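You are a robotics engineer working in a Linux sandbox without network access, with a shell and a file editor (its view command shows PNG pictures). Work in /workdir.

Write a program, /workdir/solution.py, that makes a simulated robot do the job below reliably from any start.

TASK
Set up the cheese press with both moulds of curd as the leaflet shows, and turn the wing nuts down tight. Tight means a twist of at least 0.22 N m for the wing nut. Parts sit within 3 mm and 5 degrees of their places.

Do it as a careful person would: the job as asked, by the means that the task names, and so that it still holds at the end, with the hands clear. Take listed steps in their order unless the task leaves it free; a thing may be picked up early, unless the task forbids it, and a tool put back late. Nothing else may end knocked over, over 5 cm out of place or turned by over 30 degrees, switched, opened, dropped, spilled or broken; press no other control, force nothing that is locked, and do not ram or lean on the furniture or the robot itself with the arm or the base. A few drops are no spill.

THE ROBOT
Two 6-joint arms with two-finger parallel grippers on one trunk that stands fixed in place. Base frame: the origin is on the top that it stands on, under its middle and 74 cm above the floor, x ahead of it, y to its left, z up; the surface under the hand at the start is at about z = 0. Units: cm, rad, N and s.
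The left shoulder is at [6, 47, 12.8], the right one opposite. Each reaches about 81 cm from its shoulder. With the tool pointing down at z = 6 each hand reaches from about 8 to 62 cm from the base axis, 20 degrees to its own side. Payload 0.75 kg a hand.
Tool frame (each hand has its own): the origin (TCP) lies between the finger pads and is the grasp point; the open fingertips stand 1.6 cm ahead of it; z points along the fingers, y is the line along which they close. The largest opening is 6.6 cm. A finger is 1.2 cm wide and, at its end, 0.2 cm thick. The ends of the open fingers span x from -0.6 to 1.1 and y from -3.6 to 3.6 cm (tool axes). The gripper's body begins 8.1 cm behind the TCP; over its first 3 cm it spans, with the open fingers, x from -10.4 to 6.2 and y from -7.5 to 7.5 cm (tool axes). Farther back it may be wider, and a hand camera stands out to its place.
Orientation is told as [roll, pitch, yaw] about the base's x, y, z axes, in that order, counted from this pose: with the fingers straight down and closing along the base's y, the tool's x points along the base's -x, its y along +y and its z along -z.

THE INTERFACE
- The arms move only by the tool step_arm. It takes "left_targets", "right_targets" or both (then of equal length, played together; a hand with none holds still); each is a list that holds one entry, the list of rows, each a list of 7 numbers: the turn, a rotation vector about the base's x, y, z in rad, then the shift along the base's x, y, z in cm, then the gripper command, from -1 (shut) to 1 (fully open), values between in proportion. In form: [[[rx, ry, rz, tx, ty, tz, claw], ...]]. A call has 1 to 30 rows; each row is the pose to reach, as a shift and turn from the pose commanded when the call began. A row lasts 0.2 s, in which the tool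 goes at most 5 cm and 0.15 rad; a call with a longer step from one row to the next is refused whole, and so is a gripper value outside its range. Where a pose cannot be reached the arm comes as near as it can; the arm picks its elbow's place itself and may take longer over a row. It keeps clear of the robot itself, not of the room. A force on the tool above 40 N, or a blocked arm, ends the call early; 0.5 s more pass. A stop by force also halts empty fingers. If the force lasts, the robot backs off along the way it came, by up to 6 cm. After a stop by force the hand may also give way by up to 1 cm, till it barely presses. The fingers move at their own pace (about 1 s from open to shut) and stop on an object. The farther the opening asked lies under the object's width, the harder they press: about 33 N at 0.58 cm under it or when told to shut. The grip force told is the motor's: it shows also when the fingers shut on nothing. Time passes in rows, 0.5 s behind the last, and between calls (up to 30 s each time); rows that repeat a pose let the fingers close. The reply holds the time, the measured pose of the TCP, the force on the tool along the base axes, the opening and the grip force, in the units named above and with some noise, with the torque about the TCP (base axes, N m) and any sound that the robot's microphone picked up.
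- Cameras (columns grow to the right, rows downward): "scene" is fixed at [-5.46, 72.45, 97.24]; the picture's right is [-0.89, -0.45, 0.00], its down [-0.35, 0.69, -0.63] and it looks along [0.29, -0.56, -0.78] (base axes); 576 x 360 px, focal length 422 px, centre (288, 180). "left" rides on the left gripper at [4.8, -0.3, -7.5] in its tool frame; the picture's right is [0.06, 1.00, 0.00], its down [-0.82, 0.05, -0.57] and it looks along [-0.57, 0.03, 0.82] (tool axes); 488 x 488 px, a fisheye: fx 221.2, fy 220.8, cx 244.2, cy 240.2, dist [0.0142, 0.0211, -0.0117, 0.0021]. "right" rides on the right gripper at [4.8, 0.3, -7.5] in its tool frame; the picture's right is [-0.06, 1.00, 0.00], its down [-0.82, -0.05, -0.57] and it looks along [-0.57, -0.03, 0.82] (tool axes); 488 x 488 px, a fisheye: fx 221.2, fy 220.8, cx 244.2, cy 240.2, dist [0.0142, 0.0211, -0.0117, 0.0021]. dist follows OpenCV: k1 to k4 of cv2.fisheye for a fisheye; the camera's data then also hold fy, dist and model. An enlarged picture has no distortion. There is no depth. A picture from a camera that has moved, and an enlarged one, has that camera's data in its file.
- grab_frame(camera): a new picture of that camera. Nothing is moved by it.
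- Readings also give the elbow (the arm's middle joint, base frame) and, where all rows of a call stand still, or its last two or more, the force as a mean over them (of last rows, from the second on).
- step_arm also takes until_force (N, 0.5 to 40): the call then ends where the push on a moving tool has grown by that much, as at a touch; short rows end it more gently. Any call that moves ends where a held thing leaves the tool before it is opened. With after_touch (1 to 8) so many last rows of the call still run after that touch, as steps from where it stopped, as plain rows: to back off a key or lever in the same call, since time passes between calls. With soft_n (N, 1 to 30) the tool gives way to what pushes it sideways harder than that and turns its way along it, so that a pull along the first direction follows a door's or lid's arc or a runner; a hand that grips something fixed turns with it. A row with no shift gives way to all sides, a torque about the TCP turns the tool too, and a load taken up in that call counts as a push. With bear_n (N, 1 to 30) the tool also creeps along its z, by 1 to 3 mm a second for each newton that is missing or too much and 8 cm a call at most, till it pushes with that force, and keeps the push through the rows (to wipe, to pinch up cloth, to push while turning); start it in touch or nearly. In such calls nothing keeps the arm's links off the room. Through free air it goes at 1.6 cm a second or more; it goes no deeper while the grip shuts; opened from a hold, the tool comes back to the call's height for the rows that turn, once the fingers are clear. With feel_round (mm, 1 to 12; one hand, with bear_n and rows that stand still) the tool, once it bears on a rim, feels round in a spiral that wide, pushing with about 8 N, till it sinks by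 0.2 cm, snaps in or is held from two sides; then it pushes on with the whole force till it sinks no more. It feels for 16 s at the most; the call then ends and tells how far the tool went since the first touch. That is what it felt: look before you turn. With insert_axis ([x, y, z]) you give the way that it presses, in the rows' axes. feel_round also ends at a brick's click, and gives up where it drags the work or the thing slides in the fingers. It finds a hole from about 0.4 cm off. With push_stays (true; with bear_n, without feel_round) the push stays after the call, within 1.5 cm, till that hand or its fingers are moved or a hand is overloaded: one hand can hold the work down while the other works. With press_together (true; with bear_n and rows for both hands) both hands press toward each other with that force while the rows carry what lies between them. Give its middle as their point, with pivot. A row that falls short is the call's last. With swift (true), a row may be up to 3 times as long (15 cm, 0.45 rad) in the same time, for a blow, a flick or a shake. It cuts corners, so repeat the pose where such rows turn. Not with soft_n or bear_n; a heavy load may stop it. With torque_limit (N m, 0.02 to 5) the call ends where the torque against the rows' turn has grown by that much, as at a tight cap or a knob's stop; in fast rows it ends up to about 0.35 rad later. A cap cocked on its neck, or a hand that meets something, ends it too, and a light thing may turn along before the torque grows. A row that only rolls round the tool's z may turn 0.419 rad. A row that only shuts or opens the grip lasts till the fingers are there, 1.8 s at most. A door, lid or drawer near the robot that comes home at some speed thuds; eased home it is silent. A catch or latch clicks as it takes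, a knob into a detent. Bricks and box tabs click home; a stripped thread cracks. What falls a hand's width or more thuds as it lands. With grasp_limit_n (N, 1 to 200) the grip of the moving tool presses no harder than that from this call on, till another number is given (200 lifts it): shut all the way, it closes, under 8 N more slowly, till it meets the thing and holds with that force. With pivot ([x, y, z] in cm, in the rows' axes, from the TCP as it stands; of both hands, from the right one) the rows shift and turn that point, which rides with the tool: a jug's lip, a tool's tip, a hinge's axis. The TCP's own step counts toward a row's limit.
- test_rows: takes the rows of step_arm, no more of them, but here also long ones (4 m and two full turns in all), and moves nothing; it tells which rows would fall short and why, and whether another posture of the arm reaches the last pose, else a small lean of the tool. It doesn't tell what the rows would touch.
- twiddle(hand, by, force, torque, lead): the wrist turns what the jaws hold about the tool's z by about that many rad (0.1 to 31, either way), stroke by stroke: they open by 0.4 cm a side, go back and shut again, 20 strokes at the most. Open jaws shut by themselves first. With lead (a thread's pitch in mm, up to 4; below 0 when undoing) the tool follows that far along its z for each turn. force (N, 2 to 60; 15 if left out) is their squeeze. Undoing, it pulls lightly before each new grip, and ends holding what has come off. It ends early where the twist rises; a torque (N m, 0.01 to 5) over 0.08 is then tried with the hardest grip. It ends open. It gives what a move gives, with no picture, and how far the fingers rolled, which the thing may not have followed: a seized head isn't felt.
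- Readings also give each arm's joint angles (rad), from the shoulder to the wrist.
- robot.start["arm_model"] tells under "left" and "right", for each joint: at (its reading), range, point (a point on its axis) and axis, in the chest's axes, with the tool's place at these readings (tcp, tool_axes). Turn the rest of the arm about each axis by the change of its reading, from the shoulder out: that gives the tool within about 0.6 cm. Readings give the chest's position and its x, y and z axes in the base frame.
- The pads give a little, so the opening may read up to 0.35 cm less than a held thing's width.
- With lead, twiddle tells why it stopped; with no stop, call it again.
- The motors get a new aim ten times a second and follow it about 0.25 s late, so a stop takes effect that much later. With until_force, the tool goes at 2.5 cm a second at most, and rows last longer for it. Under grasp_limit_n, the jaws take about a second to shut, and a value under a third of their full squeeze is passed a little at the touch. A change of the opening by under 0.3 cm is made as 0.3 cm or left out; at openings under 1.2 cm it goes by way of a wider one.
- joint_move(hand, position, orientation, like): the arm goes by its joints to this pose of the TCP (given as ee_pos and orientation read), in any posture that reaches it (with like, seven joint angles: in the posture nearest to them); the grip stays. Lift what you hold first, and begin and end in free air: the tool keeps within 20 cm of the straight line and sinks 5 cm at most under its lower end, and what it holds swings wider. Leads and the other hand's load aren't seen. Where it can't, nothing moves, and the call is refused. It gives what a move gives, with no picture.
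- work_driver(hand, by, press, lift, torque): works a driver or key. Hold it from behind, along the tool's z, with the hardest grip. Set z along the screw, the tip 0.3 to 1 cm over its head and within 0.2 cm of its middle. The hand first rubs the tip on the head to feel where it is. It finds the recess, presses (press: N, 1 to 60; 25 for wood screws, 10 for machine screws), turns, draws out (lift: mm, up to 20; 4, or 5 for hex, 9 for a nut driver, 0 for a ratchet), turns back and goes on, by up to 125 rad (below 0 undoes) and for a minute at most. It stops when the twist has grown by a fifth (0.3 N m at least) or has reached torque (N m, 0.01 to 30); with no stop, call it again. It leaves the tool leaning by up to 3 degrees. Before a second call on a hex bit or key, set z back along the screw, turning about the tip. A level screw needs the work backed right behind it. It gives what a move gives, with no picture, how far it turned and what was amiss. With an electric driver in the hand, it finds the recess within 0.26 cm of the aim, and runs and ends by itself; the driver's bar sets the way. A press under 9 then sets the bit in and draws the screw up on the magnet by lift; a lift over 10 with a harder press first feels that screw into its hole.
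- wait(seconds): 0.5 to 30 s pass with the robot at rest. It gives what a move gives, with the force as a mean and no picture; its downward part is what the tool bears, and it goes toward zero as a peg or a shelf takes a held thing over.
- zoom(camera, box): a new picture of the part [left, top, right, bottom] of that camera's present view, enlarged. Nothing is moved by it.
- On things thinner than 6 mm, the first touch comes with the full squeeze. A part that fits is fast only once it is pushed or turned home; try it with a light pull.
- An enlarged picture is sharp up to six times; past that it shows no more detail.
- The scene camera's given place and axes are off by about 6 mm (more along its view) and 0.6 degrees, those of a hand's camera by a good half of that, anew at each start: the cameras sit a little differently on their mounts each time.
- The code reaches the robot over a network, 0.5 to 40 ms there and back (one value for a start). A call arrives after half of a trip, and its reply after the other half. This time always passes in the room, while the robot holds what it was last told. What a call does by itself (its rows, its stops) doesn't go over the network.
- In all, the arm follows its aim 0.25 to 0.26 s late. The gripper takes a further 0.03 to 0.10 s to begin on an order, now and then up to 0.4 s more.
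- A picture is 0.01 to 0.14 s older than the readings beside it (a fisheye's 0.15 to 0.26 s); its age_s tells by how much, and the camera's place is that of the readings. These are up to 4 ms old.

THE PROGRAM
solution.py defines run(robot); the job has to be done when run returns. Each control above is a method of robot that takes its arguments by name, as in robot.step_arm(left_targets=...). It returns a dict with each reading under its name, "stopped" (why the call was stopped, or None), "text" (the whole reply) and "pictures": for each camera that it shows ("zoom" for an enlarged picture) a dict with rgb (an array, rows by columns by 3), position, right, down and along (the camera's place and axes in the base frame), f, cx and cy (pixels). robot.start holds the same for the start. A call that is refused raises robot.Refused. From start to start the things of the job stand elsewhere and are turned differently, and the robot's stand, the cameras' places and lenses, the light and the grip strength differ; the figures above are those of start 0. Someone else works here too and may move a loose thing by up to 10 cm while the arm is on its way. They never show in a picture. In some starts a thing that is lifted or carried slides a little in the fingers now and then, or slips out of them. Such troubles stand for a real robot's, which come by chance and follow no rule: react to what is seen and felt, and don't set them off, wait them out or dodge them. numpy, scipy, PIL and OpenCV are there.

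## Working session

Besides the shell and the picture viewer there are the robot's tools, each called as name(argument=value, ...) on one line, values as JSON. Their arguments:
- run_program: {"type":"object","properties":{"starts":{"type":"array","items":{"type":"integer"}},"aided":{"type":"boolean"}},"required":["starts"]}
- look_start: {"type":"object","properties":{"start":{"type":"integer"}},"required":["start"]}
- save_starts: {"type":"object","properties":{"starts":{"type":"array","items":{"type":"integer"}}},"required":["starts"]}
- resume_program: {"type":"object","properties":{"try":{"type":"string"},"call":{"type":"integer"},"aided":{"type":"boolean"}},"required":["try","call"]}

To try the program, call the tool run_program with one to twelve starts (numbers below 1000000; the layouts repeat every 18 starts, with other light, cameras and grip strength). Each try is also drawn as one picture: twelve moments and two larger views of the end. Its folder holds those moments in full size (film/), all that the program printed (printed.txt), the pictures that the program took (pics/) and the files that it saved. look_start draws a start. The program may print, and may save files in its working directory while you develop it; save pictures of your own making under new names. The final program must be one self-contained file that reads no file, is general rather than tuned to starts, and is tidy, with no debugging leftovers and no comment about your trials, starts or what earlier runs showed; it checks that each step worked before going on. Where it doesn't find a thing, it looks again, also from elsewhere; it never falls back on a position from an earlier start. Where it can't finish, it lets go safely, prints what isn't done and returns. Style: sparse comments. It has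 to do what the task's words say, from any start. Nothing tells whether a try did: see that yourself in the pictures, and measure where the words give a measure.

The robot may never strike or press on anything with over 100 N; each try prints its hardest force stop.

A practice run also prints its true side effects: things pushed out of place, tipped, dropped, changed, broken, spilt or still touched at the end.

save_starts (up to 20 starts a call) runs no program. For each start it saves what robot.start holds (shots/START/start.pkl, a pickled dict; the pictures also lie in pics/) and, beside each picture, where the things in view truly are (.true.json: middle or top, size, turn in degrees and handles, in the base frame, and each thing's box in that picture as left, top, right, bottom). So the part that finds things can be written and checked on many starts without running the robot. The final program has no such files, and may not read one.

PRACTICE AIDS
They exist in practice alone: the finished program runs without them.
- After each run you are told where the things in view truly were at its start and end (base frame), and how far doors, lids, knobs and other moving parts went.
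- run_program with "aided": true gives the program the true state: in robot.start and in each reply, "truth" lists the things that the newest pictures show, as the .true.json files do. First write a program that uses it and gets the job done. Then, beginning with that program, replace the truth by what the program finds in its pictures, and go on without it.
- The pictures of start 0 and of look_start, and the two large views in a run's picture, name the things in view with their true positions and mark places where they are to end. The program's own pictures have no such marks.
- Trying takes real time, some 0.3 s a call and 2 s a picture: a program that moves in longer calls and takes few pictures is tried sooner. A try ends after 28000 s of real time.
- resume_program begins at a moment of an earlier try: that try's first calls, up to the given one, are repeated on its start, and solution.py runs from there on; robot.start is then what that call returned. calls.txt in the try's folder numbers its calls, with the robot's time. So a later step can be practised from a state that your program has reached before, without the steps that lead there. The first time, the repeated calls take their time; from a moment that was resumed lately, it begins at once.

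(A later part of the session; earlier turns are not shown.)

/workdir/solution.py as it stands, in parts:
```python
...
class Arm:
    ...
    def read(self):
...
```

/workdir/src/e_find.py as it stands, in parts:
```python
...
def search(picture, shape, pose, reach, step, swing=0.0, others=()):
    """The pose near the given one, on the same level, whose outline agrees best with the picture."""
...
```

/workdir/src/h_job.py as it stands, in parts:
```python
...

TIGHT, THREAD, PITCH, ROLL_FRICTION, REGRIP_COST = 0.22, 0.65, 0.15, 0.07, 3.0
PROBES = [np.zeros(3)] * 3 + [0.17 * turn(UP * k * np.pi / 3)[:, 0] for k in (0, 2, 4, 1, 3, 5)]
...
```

```bash
cd /workdir && for s in 183 186; do grep "stroke\|creep\|wings" runs/038_start$s/notes.txt | awk '/stroke 9|stroke 1[01]|creep|wings/' | cut -c1-150; done | head -120
```

```text
[639] stroke 9.71 [ 24.45 -10.76  17.51] 4.30 0.09 [1.9 3.6 2.7] [25.0, -10.8, 16.5] -132 0
[645] stroke 10.45 [ 23.88 -10.31  17.86] 2.62 -0.07 [-0.6 -2.   2.6] [25.0, -10.8, 16.5] 126 0
[649] wings 0.74 [ 24.47 -10.88  15.51] -37.80 [25.0, -10.8, 16.5] 126 0
[655] stroke 10.52 [ 24.23 -10.96  17.61] 4.32 -0.17 [-0.2  0.5  0.7] [25.0, -10.8, 16.5] 114 0
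[657]   creep 0.763 0.028 4.30 0.18 [25.0, -10.8, 16.5] 114 0
[658]   creep 0.803 0.018 4.30 0.23 [25.0, -10.8, 16.5] 112 0
[659]   creep 0.827 0.024 4.30 0.34 [25.0, -10.8, 16.5] 111 0
[660]   creep 0.859 0.022 4.30 0.32 [25.0, -10.8, 16.5] 110 0
[661]   creep 0.886 0.026 4.30 0.35 [25.0, -10.8, 16.5] 109 0
[662]   creep 0.918 0.023 4.25 0.33 [25.0, -10.8, 16.5] 108 0
[663]   creep 0.948 0.023 4.22 0.28 [25.0, -10.8, 16.5] 108 0
[785] stroke 9.71 [24.6  10.82 17.61] 4.30 0.05 [-1.3 -0.4  3.3] [25.0, 10.8, 16.5] 103 0 [25.0, -10.8, 16.5] 108 0
[790] stroke 10.43 [25.05 11.4  17.68] 1.49 -0.04 [-3.5  2.9  2.8] [25.0, 10.8, 16.5] 39 0 [25.0, -10.8, 16.5] 108 0
[794] wings 0.81 [24.64 10.85 15.51] -73.04 [25.0, 10.8, 16.5] 39 0 [25.0, -10.8, 16.5] 108 0
[800] stroke 10.69 [24.67 10.99 17.79] 4.32 -0.19 [ 0.3  0.2 -0.7] [25.0, 10.8, 16.5] -7 0 [25.0, -10.8, 16.5] 108 0
[802]   creep -0.677 -0.018 4.30 0.23 [25.0, 10.8, 16.5] -8 0 [25.0, -10.8, 16.5] 108 0
[803]   creep -0.702 -0.023 4.30 0.26 [25.0, 10.8, 16.5] -9 0 [25.0, -10.8, 16.5] 108 0
[804]   creep -0.735 -0.020 4.30 0.34 [25.0, 10.8, 16.5] -11 0 [25.0, -10.8, 16.5] 108 0
[805]   creep -0.759 -0.026 4.30 0.34 [25.0, 10.8, 16.5] -11 0 [25.0, -10.8, 16.5] 108 0
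[806]   creep -0.792 -0.023 4.30 0.39 [25.0, 10.8, 16.5] -12 0 [25.0, -10.8, 16.5] 108 0
[562] stroke 9.72 [ 29.89 -10.49  17.74] 4.28 0.05 [0.4 0.1 0. ] [30.0, -10.8, 16.5] -141 0
[567] stroke 10.41 [ 29.86 -10.48  17.74] 4.28 -0.26 [0.9 1.1 3.6] [30.0, -10.8, 16.5] 96 0
[569]   creep 1.047 0.030 4.28 0.26 [30.0, -10.8, 16.5] 96 0
[570]   creep 1.080 0.027 4.28 0.24 [30.0, -10.8, 16.5] 96 0
[571]   creep 1.112 0.025 4.28 0.19 [30.0, -10.8, 16.5] 96 0
[572]   creep 1.145 0.023 4.22 0.17 [30.0, -10.8, 16.5] 96 0
[577] wings 0.76 [ 29.84 -10.51  15.48] -12.55 [30.0, -10.8, 16.5] 96 0
[582] stroke 10.42 [ 29.77 -10.51  17.99] 4.30 -0.26 [-0.1  1.2  3.5] [30.0, -10.8, 16.5] 96 0
[584]   creep 0.932 0.028 4.30 0.26 [30.0, -10.8, 16.5] 96 0
[585]   creep 0.963 0.028 4.30 0.32 [30.0, -10.8, 16.5] 94 0
[586]   creep 0.993 0.028 4.30 0.37 [30.0, -10.8, 16.5] 94 0
[587]   creep 1.021 0.029 4.32 0.34 [30.0, -10.8, 16.5] 93 0
[588]   creep 1.052 0.028 4.32 0.34 [30.0, -10.8, 16.5] 93 0
[589]   creep 1.082 0.028 4.30 0.27 [30.0, -10.8, 16.5] 93 0
[707] stroke 9.71 [29.77 11.15 17.97] 4.32 0.10 [ 2.7 -4.8  0.1] [30.0, 10.8, 16.5] 102 0 [30.0, -10.8, 16.5] 93 0
[712] stroke 10.42 [29.73 11.24 18.02] 4.32 -0.26 [0.6 0.3 0.6] [30.0, 10.8, 16.5] -28 0 [30.0, -10.8, 16.5] 93 0
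[714]   creep -1.100 -0.030 4.32 0.32 [30.0, 10.8, 16.5] -28 0 [30.0, -10.8, 16.5] 93 0
[715]   creep -1.131 -0.029 4.32 0.32 [30.0, 10.8, 16.5] -29 0 [30.0, -10.8, 16.5] 93 0
[716]   creep -1.157 -0.033 4.32 0.35 [30.0, 10.8, 16.5] -30 0 [30.0, -10.8, 16.5] 93 0
[717]   creep -1.189 -0.031 4.30 0.32 [30.0, 10.8, 16.5] -30 0 [30.0, -10.8, 16.5] 93 0
[718]   creep -1.225 -0.025 4.30 0.29 [30.0, 10.8, 16.5] -30 0 [30.0, -10.8, 16.5] 93 0
[719]   creep -1.260 -0.020 4.24 0.10 [30.0, 10.8, 16.5] -30 0 [30.0, -10.8, 16.5] 93 0
```

```bash
cd /workdir && cat > tmp/t3.py <<'E'
import glob,re,numpy as np
for f in sorted(glob.glob('runs/03[78]_start*/notes.txt')+glob.glob('runs/03[1-4]_start*/notes.txt')):
    out=[];cur=[];free=[];side=''
    def flush():
        global cur
        if cur:
            t=[0]+[c[0] for c in cur]; s=np.convolve(t,(.5,.5),'valid'); s3=np.convolve(t,np.ones(3)/3,'valid') if len(t)>2 else s
            out.append(f"{s.max():.2f}/{s3.max():.2f}(n{len(cur)})"); cur=[]
    for l in open(f):
        w=l.split()
        if w[1]=='creep': cur.append((float(w[5]),))
        else:
            flush()
            if w[1]=='stroke':
                m=re.search(r'\] ([\d.]+) (-?[\d.]+) \[',l[8:]); 
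                if m and float(w[2])<9.9: free.append(float(m.group(2)))
            if w[1]=='first':
                if free: out.append(f"free {np.median(free):.3f} |"); free=[]
    flush()
    if free: out.append(f"free {np.median(free):.3f}")
    print(f[5:17],' '.join(out))
E
python tmp/t3.py
```

```text
031_start165 
032_start165 
033_start165 
034_start165 
037_start161 free 0.080
037_start168 0.41/0.38(n3) free 0.070 | 0.39/0.37(n3) free 0.080
037_start169 0.38/0.36(n4) free 0.090 | 0.45/0.39(n3) free 0.070
037_start170 free 0.050
037_start171 0.40/0.36(n4) free 0.080 | 0.40/0.37(n4) free 0.065
037_start172 0.43/0.40(n4) free 0.075 | 0.37/0.34(n3) free 0.070
037_start173 free 0.080
037_start174 free 0.090
037_start175 
037_start176 0.45/0.39(n3) free 0.075 | 0.38/0.35(n4) free 0.060
037_start177 0.36/0.36(n4) free 0.090 | free 0.060
037_start178 
038_start179 0.34/0.33(n6) free 0.090 | 0.38/0.37(n5) free 0.055
038_start180 0.38/0.34(n3) free 0.075 | 0.40/0.37(n4) free 0.065
038_start181 0.36/0.35(n3) free 0.075 | 0.32/0.30(n6) free 0.060
038_start182 0.36/0.34(n3) free 0.095 | 0.38/0.35(n4) free 0.085
038_start183 0.34/0.34(n7) free 0.070 | 0.36/0.36(n5) free 0.075
038_start184 0.40/0.37(n3) free 0.085 | 0.37/0.35(n4) free 0.085
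038_start185 0.39/0.38(n5) free 0.075 | 0.41/0.38(n3) free 0.080
038_start186 0.25/0.23(n4) 0.35/0.35(n6) free 0.065 | 0.33/0.33(n6) free 0.070
038_start187 0.42/0.39(n3) free 0.070 | 0.41/0.37(n3) free 0.080
038_start188 
038_start189 0.35/0.34(n6) free 0.080 | 0.39/0.37(n3) free 0.085
038_start190 0.35/0.34(n6) free 0.075 | 0.40/0.37(n3) free 0.075
```

```bash
cd /workdir && sed -i 's/TIGHT, THREAD, PITCH, ROLL_FRICTION, REGRIP_COST = 0.22, 0.65, 0.15, 0.07, 3.0/TIGHT, THREAD, PITCH, ROLL_FRICTION, REGRIP_COST = 0.22, 0.65, 0.15, 0.09, 3.0/' src/h_job.py && cat src/c_vision.py && ./final.sh && awk 'length>130' solution.py | wc -l
```

```text
# ---------------------------------------------------------------- vision

class Picture:
    def __init__(self, data):
        self.rgb = cv2.GaussianBlur(data["rgb"].astype(np.float32), (0, 0), 0.6)
        self.focal = np.array([data["f"], data.get("fy", data["f"])])
        self.centre = np.array([data["cx"], data["cy"]])
        self.dist = data.get("dist")
        axes = np.column_stack([data["right"], data["down"], data["along"]])
        self.told = frame(data["position"], turn_of(axes))
        self.pose = self.told
        self.blockers = []
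        self.tensors = {}

    def pixel(self, P):
        """Where points in the camera's own frame show."""
        if self.dist is None:
            return P[..., :2] / np.maximum(P[..., 2:], 1e-3) * self.focal + self.centre
        r = norm(P[..., :2], axis=-1, keepdims=True) + 1e-9
        t = np.arctan2(r, P[..., 2:])
        return P[..., :2] / r * t * np.polyval([*self.dist[::-1], 1], t * t) * self.focal + self.centre

    def project(self, P):
        return self.pixel(apply(inv(self.pose), P))

    def shows(self, uv, margin=4):
        ok = np.all((uv > margin) & (uv < np.array(self.rgb.shape[1::-1]) - margin), -1)
        if self.dist is not None:
            ok &= norm(uv - self.centre, axis=-1) < 1.08 * self.focal[0]
        return ok

    def clear(self, P, others=(), margin=0.08):
        """Which points are in view, with no finger or other thing before them."""
        ok = self.shows(self.project(P))
        for pose, solids in itertools.chain(self.blockers, others):
            back = inv(pose)
            eye, local = apply(back, self.pose[:3, 3]), apply(back, P)
            for solid in solids:
                near = np.flatnonzero(ok & solid.maybe_hides(eye, local))
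                L = local[near]
                ok[near] = ~solid.hides(eye, L, margin) | (solid.outside(L) < margin) & ~solid.hides(eye, L, -0.025)
        return ok

    def outline(self, shape, pose, others=()):
        E = shape.outline(apply(inv(pose), self.pose[:3, 3]))
        return E[self.clear(apply(pose, E[:, :3]), others)]

    def normals(self, E, pose):
        """The pixel of each edge point and the edge's normal there."""
        uv = self.project(apply(pose, E[:, :3]))
        t = self.project(apply(pose, E[:, :3] + 0.01 * E[:, 3:6])) - uv
        return uv, t[:, ::-1] * (-1, 1) / (norm(t, axis=1, keepdims=True) + 1e-12)

    def scale(self, point):
        """Pixels for one cm at that point."""
        P = apply(inv(self.pose), point)
        return self.focal[0] / (norm(P) if self.dist is not None else max(P[2], 1.0))

    def grain(self, shape=None, pose=None):
        """How many pixels an edge may stray from its model."""
        return max(1.0, (self.focal[0] / 221) ** 0.5, shape.rough * self.scale(pose[:3, 3]) if shape else 0)

    @staticmethod
    def sample(image, uv):
        uv = (uv - 0.5).astype(np.float32)
        return cv2.remap(image, uv[..., 0], uv[..., 1], cv2.INTER_LINEAR, borderMode=cv2.BORDER_REPLICATE)

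    def find_edges(self, uv, n, reach, hue):
        """The likeliest edge along each normal: its offset in pixels and a weight."""
        s = np.arange(-np.ceil(reach) - 1, np.ceil(reach) + 1.1, 0.5)
        path, along = uv[:, None] + s[None, :, None] * n[:, None], (n[:, ::-1] * (1, -1))[:, None]
        colours = sum(self.sample(self.rgb, path + k * along) for k in (-1.2, 0, 1.2)) / 3
        colours[hue] = 150 * (colours[hue] + 30) / (colours[hue].mean(2, keepdims=True) + 30)
        slope = norm(colours[:, 2:] - colours[:, :-2], axis=2)
        a, b, c, s = slope[:, :-2], slope[:, 1:-1], slope[:, 2:], s[2:-2]
        strength = b / (colours[:, 2:-2].mean(2) + 60)
        merit = np.where((b >= a) & (b > c), strength / (strength + 0.06) * np.exp(-0.7 * (s / reach) ** 2), 0)
        i, j = np.arange(len(uv)), merit.argmax(1)
        offset = s[j] + 0.25 * (a - c)[i, j] / np.minimum((a - 2 * b + c)[i, j], -1e-6)
        return offset, np.where(merit[i, j] > 0, np.clip((strength[i, j] - 0.015) / 0.05, 0, 1), 0)

    def tensor(self, blur):
        """The local direction of edges, whatever their contrast."""
        blur = float(np.clip(2 ** (np.round(2 * np.log2(blur)) / 2), 0.7, 8))
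        if blur not in self.tensors:
            image = np.log(cv2.GaussianBlur(self.rgb, (0, 0), 0.5 * blur) + 40)
            gx, gy = (cv2.Sobel(image, cv2.CV_32F, *d, scale=max(1, blur / 2) / 8) for d in ((1, 0), (0, 1)))
            xx, yy, xy = (cv2.GaussianBlur(p.sum(2), (0, 0), 0.6 * blur) for p in (gx * gx, gy * gy, gx * gy))
            self.tensors[blur] = np.dstack([xx - yy, 2 * xy]) / (xx + yy + 8e-4)[..., None]
        return self.tensors[blur]

    def match(self, shape, pose, nudges, blur, others=()):
        """How well the picture's edges run along the shape's, for each nudge of its pose."""
        E = self.outline(shape, pose, others)
        if len(E) < 8:
            return np.full(len(nudges), -1.0)
        E = E[::len(E) // 100 + 1]
        R, back = turn(nudges[:, :3]) @ pose[:3, :3], inv(self.pose)
        P, Q = (apply(back, np.einsum("kij,nj->kni", R, L) + (pose[:3, 3] + nudges[:, 3:])[:, None])
                for L in (E[:, :3], E[:, :3] + 0.01 * E[:, 3:6]))
        uv = self.pixel(P)
        t = self.pixel(Q) - uv
        t /= norm(t, axis=2, keepdims=True) + 1e-12
        S = self.sample(self.tensor(blur), uv)
        return ((S[..., 0] * (t[..., 1] ** 2 - t[..., 0] ** 2) - S[..., 1] * 2 * t[..., 0] * t[..., 1])
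                * self.shows(uv)).mean(1)


WIDE, NEAR = (14, 12, 10, 8, 6, 4, 3, 2.5, 2, 1.5, 1.5), (6, 4, 3, 2.5, 2, 1.5, 1.5)


def fit(picture, shape, pose, spread, reaches=NEAR, others=()):
    """Fit a pose to the picture's edges. spread is the covariance of the nudge that is allowed.

    Gives the pose, its covariance, the share of the visible outline that was found, and that outline's size.
    """
    start, prior, cov, share, E = pose, inv(spread), spread, 0.0, []
    grain = picture.grain(shape, pose)
    for reach in np.maximum(np.array(reaches) * picture.grain(), 1.5 * grain):
        E = picture.outline(shape, pose, others)
        if len(E) < 8:
            return pose, spread, 0.0, len(E)
        uv, n = picture.normals(E, pose)
        offset, weight = picture.find_edges(uv, n, reach, E[:, 6] > 0)
        _, J = jacobian(lambda d: (picture.project(apply(nudged(pose, d), E[:, :3])) * n).sum(1), 6)
        d, drift = np.zeros(6), gap(pose, start)
        for width in (0.6, 0.4, 0.3, 0.25):
            w = weight / (1 + ((J @ d - offset) / (width * reach)) ** 2) ** 1.5 / (0.45 * reach) ** 2
            cov = inv(J.T @ (J * w[:, None]) + prior)
            d = cov @ (J.T @ (w * offset) - prior @ drift)
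        pose = nudged(pose, d)
        share = np.mean((np.abs(J @ d - offset) < 0.7 * grain) & (weight > 0.1))
    return pose, cov, share, len(E)


def spread_of(angles, lengths):
    return np.diag(np.r_[rad(np.broadcast_to(angles, 3)), np.broadcast_to(lengths, 3)] ** 2)
1960 solution.py
4
```

run_program(starts=[191,192,193,194,195,196,197,198,199,200,201,202], aided=false)

```text
start 191: the program ran to its end; ended at 1198 s after 711 calls; force stops 0; side effects: none; picture: runs/041_start191/film.png
truly, at the start (base frame, cm): whey pan middle [15.2, 26.2, 1.2], turned -123.0 degrees; press bar middle [47.0, -21.6, 1.0], turned -118.0 degrees; cheese mould middle [37.3, 31.7, 2.6], turned -96.0 degrees; follower middle [37.5, 52.4, 2.0], turned -99.0 degrees; press spring middle [34.1, -15.9, 1.5], turned -103.0 degrees; spring collar middle [12.4, -7.9, 0.5], turned -118.0 degrees; cheese mould middle [36.2, 41.5, 2.6], turned -99.0 degrees; follower middle [26.6, 50.0, 2.0], turned -99.0 degrees; press spring middle [23.5, -8.1, 1.5], turned -58.0 degrees; spring collar middle [28.4, -18.5, 0.5], turned -81.0 degrees; wing nut middle [22.9, -25.0, 1.3], turned -60.0 degrees; wing nut middle [18.6, -16.2, 1.3], turned -68.0 degrees; leaflet middle [54.7, 50.9, 13.3], turned -95.0 degrees
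truly, at the end (base frame, cm): whey pan middle [29.9, 10.1, 3.0], turned -90.0 degrees; press bar middle [30.0, 10.0, 10.2], turned -90.0 degrees; cheese mould middle [29.9, 14.0, 4.8], turned -5.0 degrees; follower middle [30.0, 6.1, 7.2], turned -166.0 degrees; press spring middle [30.0, -0.9, 12.7], turned -54.0 degrees; spring collar middle [30.1, 20.8, 14.8], turned -57.0 degrees; cheese mould middle [29.9, 6.2, 4.8], turned -73.0 degrees; follower middle [29.8, 13.9, 7.2], turned -158.0 degrees; press spring middle [29.9, 20.8, 12.7], turned -151.0 degrees; spring collar middle [30.0, -0.8, 14.8], turned -71.0 degrees; wing nut middle [30.0, -0.8, 16.5], turned 13.0 degrees; wing nut middle [30.0, 20.8, 16.5], turned 17.0 degrees; leaflet middle [54.7, 50.9, 13.3], turned -95.0 degrees
The press is set up and both wing nuts are tight.

start 192: the program ran to its end; ended at 1200 s after 718 calls; force stops 0; side effects: none; picture: runs/041_start192/film.png
truly, at the start (base frame, cm): whey pan middle [18.3, 20.4, 1.2], turned -122.0 degrees; press bar middle [40.9, -29.3, 1.0], turned -94.0 degrees; cheese mould middle [35.4, 21.3, 2.6], turned -68.0 degrees; follower middle [36.7, 39.9, 2.0], turned -98.0 degrees; press spring middle [11.8, -14.0, 1.5], turned -70.0 degrees; spring collar middle [11.5, -20.3, 0.5], turned -72.0 degrees; cheese mould middle [36.2, 31.6, 2.6], turned -99.0 degrees; follower middle [20.7, 39.6, 2.0], turned -60.0 degrees; press spring middle [23.4, -22.9, 1.5], turned -63.0 degrees; spring collar middle [22.7, -27.6, 0.5], turned -81.0 degrees; wing nut middle [10.1, -32.8, 1.3], turned -100.0 degrees; wing nut middle [24.7, -37.2, 1.3], turned -56.0 degrees; leaflet middle [56.7, 19.7, 13.3], turned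 -91.0 degrees; water jug middle [68.0, -50.0, 10.5], turned -75.0 degrees
truly, at the end (base frame, cm): whey pan middle [29.9, 0.1, 3.0], turned -90.0 degrees; press bar middle [29.9, 0.0, 10.2], turned -90.0 degrees; cheese mould middle [29.8, -3.7, 4.8], turned -114.0 degrees; follower middle [29.8, -3.7, 7.2], turned -141.0 degrees; press spring middle [29.9, 10.7, 12.7], turned -70.0 degrees; spring collar middle [29.9, -10.8, 14.8], turned -71.0 degrees; cheese mould middle [29.8, 4.0, 4.8], turned 21.0 degrees; follower middle [29.8, 3.9, 7.2], turned 29.0 degrees; press spring middle [29.9, -10.8, 12.7], turned -109.0 degrees; spring collar middle [29.9, 10.8, 14.7], turned -93.0 degrees; wing nut middle [30.0, 10.8, 16.5], turned 8.0 degrees; wing nut middle [30.0, -10.8, 16.5], turned 78.0 degrees
The press is set up and both wing nuts are tight.

start 193: the program ran to its end; ended at 1199 s after 704 calls; force stops 0; side effects: none; picture: runs/041_start193/film.png
truly, at the start (base frame, cm): whey pan middle [7.4, 17.6, 1.2], turned -77.0 degrees; press bar middle [36.7, -33.1, 1.0], turned -93.0 degrees; cheese mould middle [27.9, 14.5, 2.6], turned -103.0 degrees; follower middle [26.9, 36.1, 2.0], turned -111.0 degrees; press spring middle [8.4, -21.2, 1.5], turned -62.0 degrees; spring collar middle [16.4, -31.1, 0.5], turned -91.0 degrees; cheese mould middle [30.6, 23.2, 2.6], turned -99.0 degrees; follower middle [13.1, 32.1, 2.0], turned -68.0 degrees; press spring middle [25.4, -25.4, 1.5], turned -116.0 degrees; spring collar middle [26.7, -31.5, 0.5], turned -110.0 degrees; wing nut middle [2.2, -34.6, 1.3], turned -47.0 degrees; wing nut middle [30.7, -42.2, 1.3], turned -82.0 degrees; leaflet middle [47.3, 22.6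, 13.3], turned -90.0 degrees; water jug middle [58.0, -55.0, 10.5], turned -75.0 degrees
truly, at the end (base frame, cm): whey pan middle [19.9, -4.9, 3.0], turned 90.0 degrees; press bar middle [20.0, -5.0, 10.2], turned -90.0 degrees; cheese mould middle [19.9, -8.7, 4.8], turned -126.0 degrees; follower middle [19.9, -8.6, 7.2], turned 159.0 degrees; press spring middle [20.0, 5.7, 12.7], turned -68.0 degrees; spring collar middle [20.0, -15.8, 14.8], turned -46.0 degrees; cheese mould middle [19.9, -0.9, 4.8], turned 36.0 degrees; follower middle [19.8, -0.9, 7.2], turned -144.0 degrees; press spring middle [20.0, -15.7, 12.7], turned -130.0 degrees; spring collar middle [20.0, 5.8, 14.8], turned -55.0 degrees; wing nut middle [20.0, 5.8, 16.5], turned -64.0 degrees; wing nut middle [20.0, -15.8, 16.5], turned 114.0 degrees; water jug middle [58.0, -55.0, 10.5], turned -75.0 degrees; leaflet middle [47.3, 22.6, 13.3], turned -90.0 degrees
The press is set up and both wing nuts are tight.

start 194: the program ran to its end; ended at 1219 s after 716 calls; force stops 0; side effects: none; picture: runs/041_start194/film.png
truly, at the start (base frame, cm): whey pan middle [7.1, 21.9, 1.2], turned -89.0 degrees; press bar middle [35.8, -25.9, 1.0], turned -115.0 degrees; cheese mould middle [31.7, 23.8, 2.6], turned -81.0 degrees; follower middle [31.7, 47.5, 2.0], turned -87.0 degrees; press spring middle [9.4, -2.5, 1.5], turned -121.0 degrees; spring collar middle [20.8, -27.2, 0.5], turned -120.0 degrees; cheese mould middle [22.0, 29.5, 2.6], turned -62.0 degrees; follower middle [21.8, 38.3, 2.0], turned -111.0 degrees; press spring middle [14.0, -10.5, 1.5], turned -59.0 degrees; spring collar middle [14.1, -20.3, 0.5], turned -81.0 degrees; wing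 nut middle [9.2, -30.1, 1.3], turned -111.0 degrees; wing nut middle [18.4, -33.6, 1.3], turned -73.0 degrees; leaflet middle [47.7, 39.3, 13.3], turned -88.0 degrees; water jug middle [63.0, -45.0, 10.5], turned -75.0 degrees
truly, at the end (base frame, cm): whey pan middle [24.9, 5.1, 3.0], turned -90.0 degrees; press bar middle [25.0, 5.0, 10.2], turned -90.0 degrees; cheese mould middle [24.9, 9.0, 4.8], turned 54.0 degrees; follower middle [24.9, 1.3, 7.2], turned -82.0 degrees; press spring middle [25.0, 15.8, 12.7], turned -11.0 degrees; spring collar middle [25.0, 15.8, 14.8], turned 134.0 degrees; cheese mould middle [24.9, 1.3, 4.8], turned -62.0 degrees; follower middle [24.9, 9.0, 7.2], turned -137.0 degrees; press spring middle [25.0, -5.7, 12.7], turned -75.0 degrees; spring collar middle [25.0, -5.8, 14.8], turned -68.0 degrees; wing nut middle [25.0, 15.8, 16.5], turned 168.0 degrees; wing nut middle [25.0, -5.8, 16.5], turned 122.0 degrees; leaflet middle [47.7, 39.3, 13.3], turned -88.0 degrees
The press is set up and both wing nuts are tight.

start 195: the program ran to its end; ended at 1325 s after 794 calls; force stops 0; side effects: none; picture: runs/041_start195/film.png
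truly, at the start (base frame, cm): whey pan middle [24.9, 38.4, 1.2], turned -87.0 degrees; press bar middle [46.5, -9.2, 1.0], turned -114.0 degrees; cheese mould middle [36.8, 28.5, 2.6], turned -118.0 degrees; follower middle [39.0, 52.6, 2.0], turned -95.0 degrees; press spring middle [18.7, -0.7, 1.5], turned -107.0 degrees; spring collar middle [12.1, -8.2, 0.5], turned -81.0 degrees; cheese mould middle [38.0, 40.7, 2.6], turned -100.0 degrees; follower middle [27.1, 54.7, 2.0], turned -99.0 degrees; press spring middle [32.5, -12.5, 1.5], turned -58.0 degrees; spring collar middle [18.9, -7.8, 0.5], turned -58.0 degrees; wing nut middle [20.2, -30.8, 1.3], turned -67.0 degrees; wing nut middle [25.0, -30.6, 1.3], turned -97.0 degrees; leaflet middle [56.1, 28.1, 13.3], turned -98.0 degrees
truly, at the end (base frame, cm): whey pan middle [29.9, 10.1, 3.0], turned -90.0 degrees; press bar middle [29.9, 10.0, 10.2], turned -90.0 degrees; cheese mould middle [29.9, 14.1, 4.8], turned 15.0 degrees; follower middle [29.8, 6.3, 7.2], turned -155.0 degrees; press spring middle [30.0, 20.7, 12.7], turned -37.0 degrees; spring collar middle [30.0, 20.8, 14.8], turned -140.0 degrees; cheese mould middle [29.9, 6.3, 4.8], turned -149.0 degrees; follower middle [29.9, 14.1, 7.2], turned -164.0 degrees; press spring middle [29.9, -0.8, 12.7], turned -24.0 degrees; spring collar middle [30.0, -0.7, 14.8], turned -74.0 degrees; wing nut middle [30.0, 20.8, 16.5], turned 0.0 degrees; wing nut middle [30.0, -0.8, 16.5], turned -35.0 degrees
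The press is set up and both wing nuts are tight.

start 196: the program ran to its end; ended at 1132 s after 665 calls; force stops 0; side effects: none; picture: runs/041_start196/film.png
truly, at the start (base frame, cm): whey pan middle [12.6, 18.3, 1.2], turned -77.0 degrees; press bar middle [33.6, -33.1, 1.0], turned -102.0 degrees; cheese mould middle [36.0, 9.0, 2.6], turned -51.0 degrees; follower middle [33.5, 35.9, 2.0], turned -51.0 degrees; press spring middle [20.9, -24.5, 1.5], turned -58.0 degrees; spring collar middle [13.3, -26.9, 0.5], turned -95.0 degrees; cheese mould middle [39.8, 27.1, 2.6], turned -79.0 degrees; follower middle [25.0, 39.4, 2.0], turned -106.0 degrees; press spring middle [21.9, -28.7, 1.5], turned -88.0 degrees; spring collar middle [15.5, -21.4, 0.5], turned -117.0 degrees; wing nut middle [20.9, -40.2, 1.3], turned -78.0 degrees; wing nut middle [13.4, -34.0, 1.3], turned -84.0 degrees; leaflet middle [57.8, 26.5, 13.3], turned -90.0 degrees; water jug middle [63.0, -55.0, 10.5], turned -75.0 degrees
truly, at the end (base frame, cm): whey pan middle [24.9, -4.9, 3.0], turned -90.0 degrees; press bar middle [25.0, -5.1, 10.2], turned -90.0 degrees; cheese mould middle [24.9, -1.1, 4.8], turned -7.0 degrees; follower middle [24.9, -9.0, 7.2], turned -102.0 degrees; press spring middle [24.9, 5.8, 12.7], turned -33.0 degrees; spring collar middle [25.0, 5.8, 14.8], turned 58.0 degrees; cheese mould middle [24.9, -8.9, 4.8], turned -91.0 degrees; follower middle [24.9, -1.2, 7.2], turned -33.0 degrees; press spring middle [25.0, -15.9, 12.7], turned -153.0 degrees; spring collar middle [24.9, -15.8, 14.8], turned -116.0 degrees; wing nut middle [25.0, -15.8, 16.5], turned 108.0 degrees; wing nut middle [25.0, 5.8, 16.5],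 turned -28.0 degrees
The press is set up and both wing nuts are tight.

start 197: the program ran to its end; ended at 1221 s after 716 calls; force stops 0; side effects: none; picture: runs/041_start197/film.png
truly, at the start (base frame, cm): whey pan middle [8.4, 22.5, 1.2], turned -89.0 degrees; press bar middle [33.1, -25.0, 1.0], turned -77.0 degrees; cheese mould middle [27.3, 26.1, 2.6], turned -82.0 degrees; follower middle [32.3, 47.3, 2.0], turned -109.0 degrees; press spring middle [21.2, -14.6, 1.5], turned -80.0 degrees; spring collar middle [7.5, -13.0, 0.5], turned -108.0 degrees; cheese mould middle [29.5, 34.0, 2.6], turned -88.0 degrees; follower middle [21.5, 46.8, 2.0], turned -77.0 degrees; press spring middle [35.8, -7.9, 1.5], turned -53.0 degrees; spring collar middle [23.6, -21.5, 0.5], turned -53.0 degrees; wing nut middle [6.5, -26.7, 1.3], turned -55.0 degrees; wing nut middle [17.3, -32.3, 1.3], turned -102.0 degrees; leaflet middle [52.0, 41.6, 13.3], turned -102.0 degrees; water jug middle [63.0, -45.0, 10.5], turned -75.0 degrees
truly, at the end (base frame, cm): whey pan middle [24.9, 5.1, 3.0], turned -90.0 degrees; press bar middle [25.0, 4.9, 10.2], turned -90.0 degrees; cheese mould middle [24.8, 9.1, 4.8], turned 24.0 degrees; follower middle [24.9, 1.4, 7.2], turned 147.0 degrees; press spring middle [25.0, -5.9, 12.7], turned -36.0 degrees; spring collar middle [25.0, 15.8, 14.8], turned -94.0 degrees; cheese mould middle [24.9, 1.3, 4.8], turned -59.0 degrees; follower middle [24.8, 9.1, 7.2], turned -17.0 degrees; press spring middle [24.9, 15.8, 12.7], turned -1.0 degrees; spring collar middle [25.0, -5.7, 14.8], turned -53.0 degrees; wing nut middle [25.0, 15.8, 16.5], turned 15.0 degrees; wing nut middle [25.0, -5.8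, 16.5], turned -63.0 degrees; leaflet middle [52.0, 41.6, 13.3], turned -102.0 degrees
The press is set up and both wing nuts are tight.

start 198: the program ran to its end; ended at 1213 s after 711 calls; force stops 0; side effects: none; picture: runs/041_start198/film.png
truly, at the start (base frame, cm): whey pan middle [8.5, 16.8, 1.2], turned -119.0 degrees; press bar middle [39.6, -27.9, 1.0], turned -117.0 degrees; cheese mould middle [40.9, 9.5, 2.6], turned -82.0 degrees; follower middle [32.0, 40.7, 2.0], turned -88.0 degrees; press spring middle [15.0, -23.0, 1.5], turned -104.0 degrees; spring collar middle [7.4, -18.5, 0.5], turned -107.0 degrees; cheese mould middle [26.7, 29.3, 2.6], turned -77.0 degrees; follower middle [21.6, 46.3, 2.0], turned -92.0 degrees; press spring middle [24.3, -23.1, 1.5], turned -100.0 degrees; spring collar middle [25.7, -32.0, 0.5], turned -130.0 degrees; wing nut middle [14.4, -35.8, 1.3], turned -85.0 degrees; wing nut middle [20.9, -42.4, 1.3], turned -88.0 degrees; leaflet middle [50.7, 38.3, 13.3], turned -96.0 degrees; water jug middle [63.0, -50.0, 10.5], turned -75.0 degrees
truly, at the end (base frame, cm): whey pan middle [24.9, 0.1, 3.0], turned -90.0 degrees; press bar middle [25.0, -0.1, 10.2], turned -90.0 degrees; cheese mould middle [24.9, -3.7, 4.8], turned -35.0 degrees; follower middle [24.9, -3.7, 7.2], turned -134.0 degrees; press spring middle [25.0, -10.9, 12.7], turned -133.0 degrees; spring collar middle [25.0, 10.8, 14.8], turned -90.0 degrees; cheese mould middle [24.9, 4.1, 4.8], turned -2.0 degrees; follower middle [24.9, 4.1, 7.2], turned -136.0 degrees; press spring middle [25.0, 10.9, 12.7], turned 156.0 degrees; spring collar middle [25.0, -10.8, 14.8], turned -70.0 degrees; wing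 nut middle [25.0, 10.8, 16.5], turned 0.0 degrees; wing nut middle [25.0, -10.8, 16.5], turned 73.0 degrees; leaflet middle [50.7, 38.3, 13.3], turned -96.0 degrees
The press is set up and both wing nuts are tight.

start 199: the program ran to its end; ended at 1214 s after 708 calls; force stops 0; side effects: none; picture: runs/041_start199/film.png
truly, at the start (base frame, cm): whey pan middle [21.5, 34.7, 1.2], turned -99.0 degrees; press bar middle [49.8, -10.4, 1.0], turned -114.0 degrees; cheese mould middle [36.6, 30.7, 2.6], turned -59.0 degrees; follower middle [35.8, 48.9, 2.0], turned -103.0 degrees; press spring middle [19.6, -5.5, 1.5], turned -84.0 degrees; spring collar middle [15.6, -14.9, 0.5], turned -77.0 degrees; cheese mould middle [39.7, 40.3, 2.6], turned -62.0 degrees; follower middle [23.6, 49.1, 2.0], turned -98.0 degrees; press spring middle [17.8, 0.7, 1.5], turned -89.0 degrees; spring collar middle [24.7, -18.8, 0.5], turned -103.0 degrees; wing nut middle [14.1, -29.2, 1.3], turned -72.0 degrees; wing nut middle [17.8, -22.3, 1.3], turned -71.0 degrees; leaflet middle [55.8, 48.0, 13.3], turned -92.0 degrees
truly, at the end (base frame, cm): whey pan middle [29.9, 10.1, 3.0], turned 90.0 degrees; press bar middle [30.0, 10.0, 10.2], turned -90.0 degrees; cheese mould middle [30.0, 6.2, 4.8], turned -28.0 degrees; follower middle [29.9, 6.3, 7.2], turned 107.0 degrees; press spring middle [30.0, -0.8, 12.7], turned -85.0 degrees; spring collar middle [30.1, 20.8, 14.8], turned -153.0 degrees; cheese mould middle [29.9, 14.0, 4.8], turned 29.0 degrees; follower middle [29.9, 13.9, 7.2], turned -56.0 degrees; press spring middle [30.0, 20.8, 12.7], turned 35.0 degrees; spring collar middle [30.0, -0.8, 14.8], turned -70.0 degrees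; wing nut middle [30.0, -0.8, 16.5], turned 138.0 degrees; wing nut middle [30.0, 20.8, 16.5], turned 16.0 degrees; leaflet middle [55.8, 48.0, 13.3], turned -92.0 degrees
The press is set up and both wing nuts are tight.

start 200: the program ran to its end; ended at 1292 s after 807 calls; force stops 0; side effects: none; picture: runs/041_start200/film.png
truly, at the start (base frame, cm): whey pan middle [17.1, 27.6, 1.2], turned -116.0 degrees; press bar middle [39.3, -34.5, 1.0], turned -99.0 degrees; cheese mould middle [44.0, 10.8, 2.6], turned -103.0 degrees; follower middle [45.3, 38.1, 2.0], turned -64.0 degrees; press spring middle [19.0, -12.1, 1.5], turned -76.0 degrees; spring collar middle [20.8, -26.8, 0.5], turned -108.0 degrees; cheese mould middle [45.0, 27.4, 2.6], turned -101.0 degrees; follower middle [36.6, 43.3, 2.0], turned -69.0 degrees; press spring middle [25.9, -17.1, 1.5], turned -70.0 degrees; spring collar middle [26.8, -28.3, 0.5], turned -64.0 degrees; wing nut middle [13.4, -36.3, 1.3], turned -89.0 degrees; wing nut middle [31.0, -39.9, 1.3], turned -69.0 degrees; leaflet middle [62.4, 16.9, 13.3], turned -93.0 degrees; water jug middle [68.0, -50.0, 10.5], turned -75.0 degrees
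truly, at the end (base frame, cm): whey pan middle [29.9, 0.0, 3.0], turned 90.0 degrees; press bar middle [30.0, 0.0, 10.2], turned -90.0 degrees; cheese mould middle [29.9, -3.8, 4.8], turned -177.0 degrees; follower middle [29.8, -3.7, 7.2], turned -130.0 degrees; press spring middle [30.0, 10.9, 12.7], turned -123.0 degrees; spring collar middle [30.0, 10.8, 14.8], turned -178.0 degrees; cheese mould middle [29.8, 4.0, 4.8], turned -41.0 degrees; follower middle [29.8, 4.0, 7.2], turned 5.0 degrees; press spring middle [30.0, -10.7, 12.7], turned -23.0 degrees; spring collar middle [30.0, -10.9, 14.8], turned 60.0 degrees; wing nut middle [30.0, 10.8, 16.5], turned -12.0 degrees; wing nut middle [30.0, -10.8, 16.5], turned 122.0 degrees
The press is set up and both wing nuts are tight.

start 201: the program ran to its end; ended at 1272 s after 747 calls; force stops 0; side effects: none; picture: runs/041_start201/film.png
truly, at the start (base frame, cm): whey pan middle [12.7, 18.2, 1.2], turned -124.0 degrees; press bar middle [36.9, -30.2, 1.0], turned -118.0 degrees; cheese mould middle [34.8, 18.0, 2.6], turned -89.0 degrees; follower middle [26.0, 32.6, 2.0], turned -93.0 degrees; press spring middle [18.6, -24.4, 1.5], turned -95.0 degrees; spring collar middle [19.1, -28.9, 0.5], turned -81.0 degrees; cheese mould middle [26.7, 22.1, 2.6], turned -107.0 degrees; follower middle [34.7, 31.5, 2.0], turned -54.0 degrees; press spring middle [23.5, -22.1, 1.5], turned -70.0 degrees; spring collar middle [23.7, -29.6, 0.5], turned -83.0 degrees; wing nut middle [4.9, -32.8, 1.3], turned -60.0 degrees; wing nut middle [20.6, -41.7, 1.3], turned -66.0 degrees; leaflet middle [54.8, 31.1, 13.3], turned -94.0 degrees; water jug middle [63.0, -50.0, 10.5], turned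 -75.0 degrees
truly, at the end (base frame, cm): whey pan middle [24.9, 0.1, 3.0], turned -90.0 degrees; press bar middle [25.0, 0.0, 10.2], turned -90.0 degrees; cheese mould middle [24.8, 4.1, 4.8], turned 45.0 degrees; follower middle [24.9, -3.6, 7.2], turned -107.0 degrees; press spring middle [25.1, -10.8, 12.7], turned -139.0 degrees; spring collar middle [24.9, 10.8, 14.8], turned 66.0 degrees; cheese mould middle [24.9, -3.7, 4.8], turned -107.0 degrees; follower middle [24.9, 4.1, 7.2], turned -83.0 degrees; press spring middle [25.0, 10.7, 12.7], turned -42.0 degrees; spring collar middle [25.0, -10.8, 14.8], turned -8.0 degrees; wing nut middle [25.0, 10.8, 16.5], turned 166.0 degrees; wing nut middle [25.0, -10.8, 16.5], turned 120.0 degrees; leaflet middle [54.8, 31.1, 13.3], turned -94.0 degrees
The press is set up and both wing nuts are tight.

start 202: the program ran to its end; ended at 1157 s after 685 calls; force stops 0; side effects: none; picture: runs/041_start202/film.png
truly, at the start (base frame, cm): whey pan middle [21.4, 22.6, 1.2], turned -84.0 degrees; press bar middle [36.4, -33.2, 1.0], turned -79.0 degrees; cheese mould middle [32.2, 16.1, 2.6], turned -91.0 degrees; follower middle [31.8, 33.9, 2.0], turned -83.0 degrees; press spring middle [8.9, -22.1, 1.5], turned -69.0 degrees; spring collar middle [18.2, -32.3, 0.5], turned -71.0 degrees; cheese mould middle [32.0, 25.0, 2.6], turned -90.0 degrees; follower middle [21.8, 39.2, 2.0], turned -93.0 degrees; press spring middle [21.0, -25.2, 1.5], turned -120.0 degrees; spring collar middle [29.1, -31.4, 0.5], turned -79.0 degrees; wing nut middle [9.3, -30.9, 1.3], turned -76.0 degrees; wing nut middle [23.2, -43.4, 1.3], turned -76.0 degrees; leaflet middle [48.4, 31.5,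 13.3], turned -96.0 degrees; water jug middle [63.0, -55.0, 10.5], turned -75.0 degrees
truly, at the end (base frame, cm): whey pan middle [24.9, -4.9, 3.0], turned -90.0 degrees; press bar middle [25.0, -5.0, 10.2], turned -90.0 degrees; cheese mould middle [24.9, -8.7, 4.8], turned -135.0 degrees; follower middle [24.8, -1.0, 7.2], turned 5.0 degrees; press spring middle [24.9, -15.8, 12.7], turned -99.0 degrees; spring collar middle [25.0, -15.8, 14.8], turned -58.0 degrees; cheese mould middle [24.8, -1.0, 4.8], turned 28.0 degrees; follower middle [24.9, -8.7, 7.2], turned 30.0 degrees; press spring middle [24.9, 5.7, 12.7], turned -105.0 degrees; spring collar middle [25.0, 5.7, 14.8], turned -50.0 degrees; wing nut middle [25.0, 5.8, 16.5], turned 152.0 degrees; wing nut middle [25.0, -15.8, 16.5], turned 120.0 degrees; leaflet middle [48.4, 31.5, 13.3], turned -96.0 degrees
The press is set up and both wing nuts are tight.
```

```bash
cd /workdir && cp solution.py tmp/solution_041.py && cp -r src tmp/src_041 && ls runs/041_start191 && head -5 runs/041_start191/calls.txt && for d in runs/041_start*; do echo "$d $(grep -c -i 'held thing\|left the' $d/calls.txt) $(grep -c -i 'thud' $d/calls.txt)"; done; ls shots | head -30; python - <<'E'
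import json,glob
f=glob.glob('/workdir/shots/0/**/*scene*.true.json',recursive=True)[0]
print(open(f).read()[:2500])
E
```

```text
calls.txt
film
film.png
pics
printed.txt
solution.py
1 0.8 s joint_move
2 2.7 s step_arm
3 3.5 s joint_move
4 4.8 s step_arm
5 5.5 s joint_move
runs/041_start191 0 0
runs/041_start192 0 0
runs/041_start193 0 0
runs/041_start194 0 0
runs/041_start195 0 0
runs/041_start196 0 0
runs/041_start197 0 0
runs/041_start198 0 0
runs/041_start199 0 0
runs/041_start200 0 0
runs/041_start201 0 0
runs/041_start202 0 0
0
1
10
11
12
13
14
15
16
17
2
3
4
5
6
7
8
9
{"time_s": 0.0, "things": [{"name": "whey pan", "centre": [8.5, 16.8, 1.2], "size": [17.0, 10.0, 2.4], "yaw": -119.0, "tilt": 0, "foot_top_z": [0.0, 2.4], "handles": [[4.3, 19.1, 1.8]], "box": [307, 215, 377, 267]}, {"name": "press bar", "centre": [39.6, -27.9, 1.0], "size": [26.0, 3.6, 2.0], "yaw": -117.0, "tilt": 0, "foot_top_z": [0.0, 2.0], "box": [272, 88, 339, 127]}, {"name": "cheese mould", "centre": [40.9, 9.5, 2.6], "size": [5.8, 5.8, 5.2], "yaw": -82.0, "tilt": 0, "foot_top_z": [0.0, 5.2], "box": [236, 166, 252, 192]}, {"name": "follower", "centre": [32.0, 40.7, 2.0], "size": [5.0, 5.0, 4.0], "yaw": -88.0, "tilt": 0, "foot_top_z": [0.0, 4.0], "box": [203, 273, 224, 295]}, {"name": "press spring", "centre": [15.0, -23.0, 1.5], "size": [2.2, 2.1, 3.0], "yaw": -104.0, "tilt": 0, "foot_top_z": [0.0, 3.0], "box": [366, 134, 374, 144]}, {"name": "spring collar", "centre": [7.4, -18.5, 0.5], "size": [2.6, 2.5, 1.0], "yaw": -107.0, "tilt": 0, "foot_top_z": [0.0, 1.0], "handles": [[7.4, -18.5, 0.5]], "box": [383, 154, 392, 163]}, {"name": "cheese mould", "centre": [26.7, 29.3, 2.6], "size": [5.8, 5.8, 5.2], "yaw": -77.0, "tilt": 0, "foot_top_z": [0.0, 5.2], "box": [242, 237, 267, 267]}, {"name": "follower",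 "centre": [21.6, 46.3, 2.0], "size": [5.0, 5.0, 4.0], "yaw": -92.0, "tilt": 0, "foot_top_z": [0.0, 4.0], "box": [226, 312, 249, 335]}, {"name": "press spring", "centre": [24.3, -23.1, 1.5], "size": [2.2, 2.1, 3.0], "yaw": -100.0, "tilt": 0, "foot_top_z": [0.0, 3.0], "box": [339, 124, 347, 134]}, {"name": "spring collar", "centre": [25.7, -32.0, 0.5], "size": [2.6, 2.5, 1.0], "yaw": -130.0, "tilt": 0, "foot_top_z": [0.0, 1.0], "handles": [[25.7, -32.0, 0.5]], "box": [345, 110, 353, 117]}, {"name": "wing nut", "centre": [14.4, -35.8, 1.3], "size": [4.4, 1.8, 2.5], "yaw": -85.0, "tilt": 0, "foot_top_z": [0.0, 2.5], "box": [381, 109, 388, 120]}, {"name": "wing nut", "centre": [20.9, -42.4, 1.3], "size": [4.4, 1.8, 2.5], "yaw": -88.0, "tilt": 0, "foot_top_z": [0.0, 2.5], "box": [370, 92, 376, 103]}, {"name": "leaflet", "centre": [50.7, 38.3, 13.3], "size": [42.0, 19.3, 26.5], "yaw": -96.0, "tilt": 0, "foot_top_z": [0.0, 26.5], "box": [28, 121, 237, 334]}, {"name": "water jug", "centre": [63.0, -50.0, 10.5], "size": [17.5, 11.9, 21.0], "yaw": -75.0, "tilt": 0, "foot_top_z": [0.0, 21.0], "handles": [[65.1, -57.8, 13.4]], "box": [259, 1, 291, 69]}]}
```

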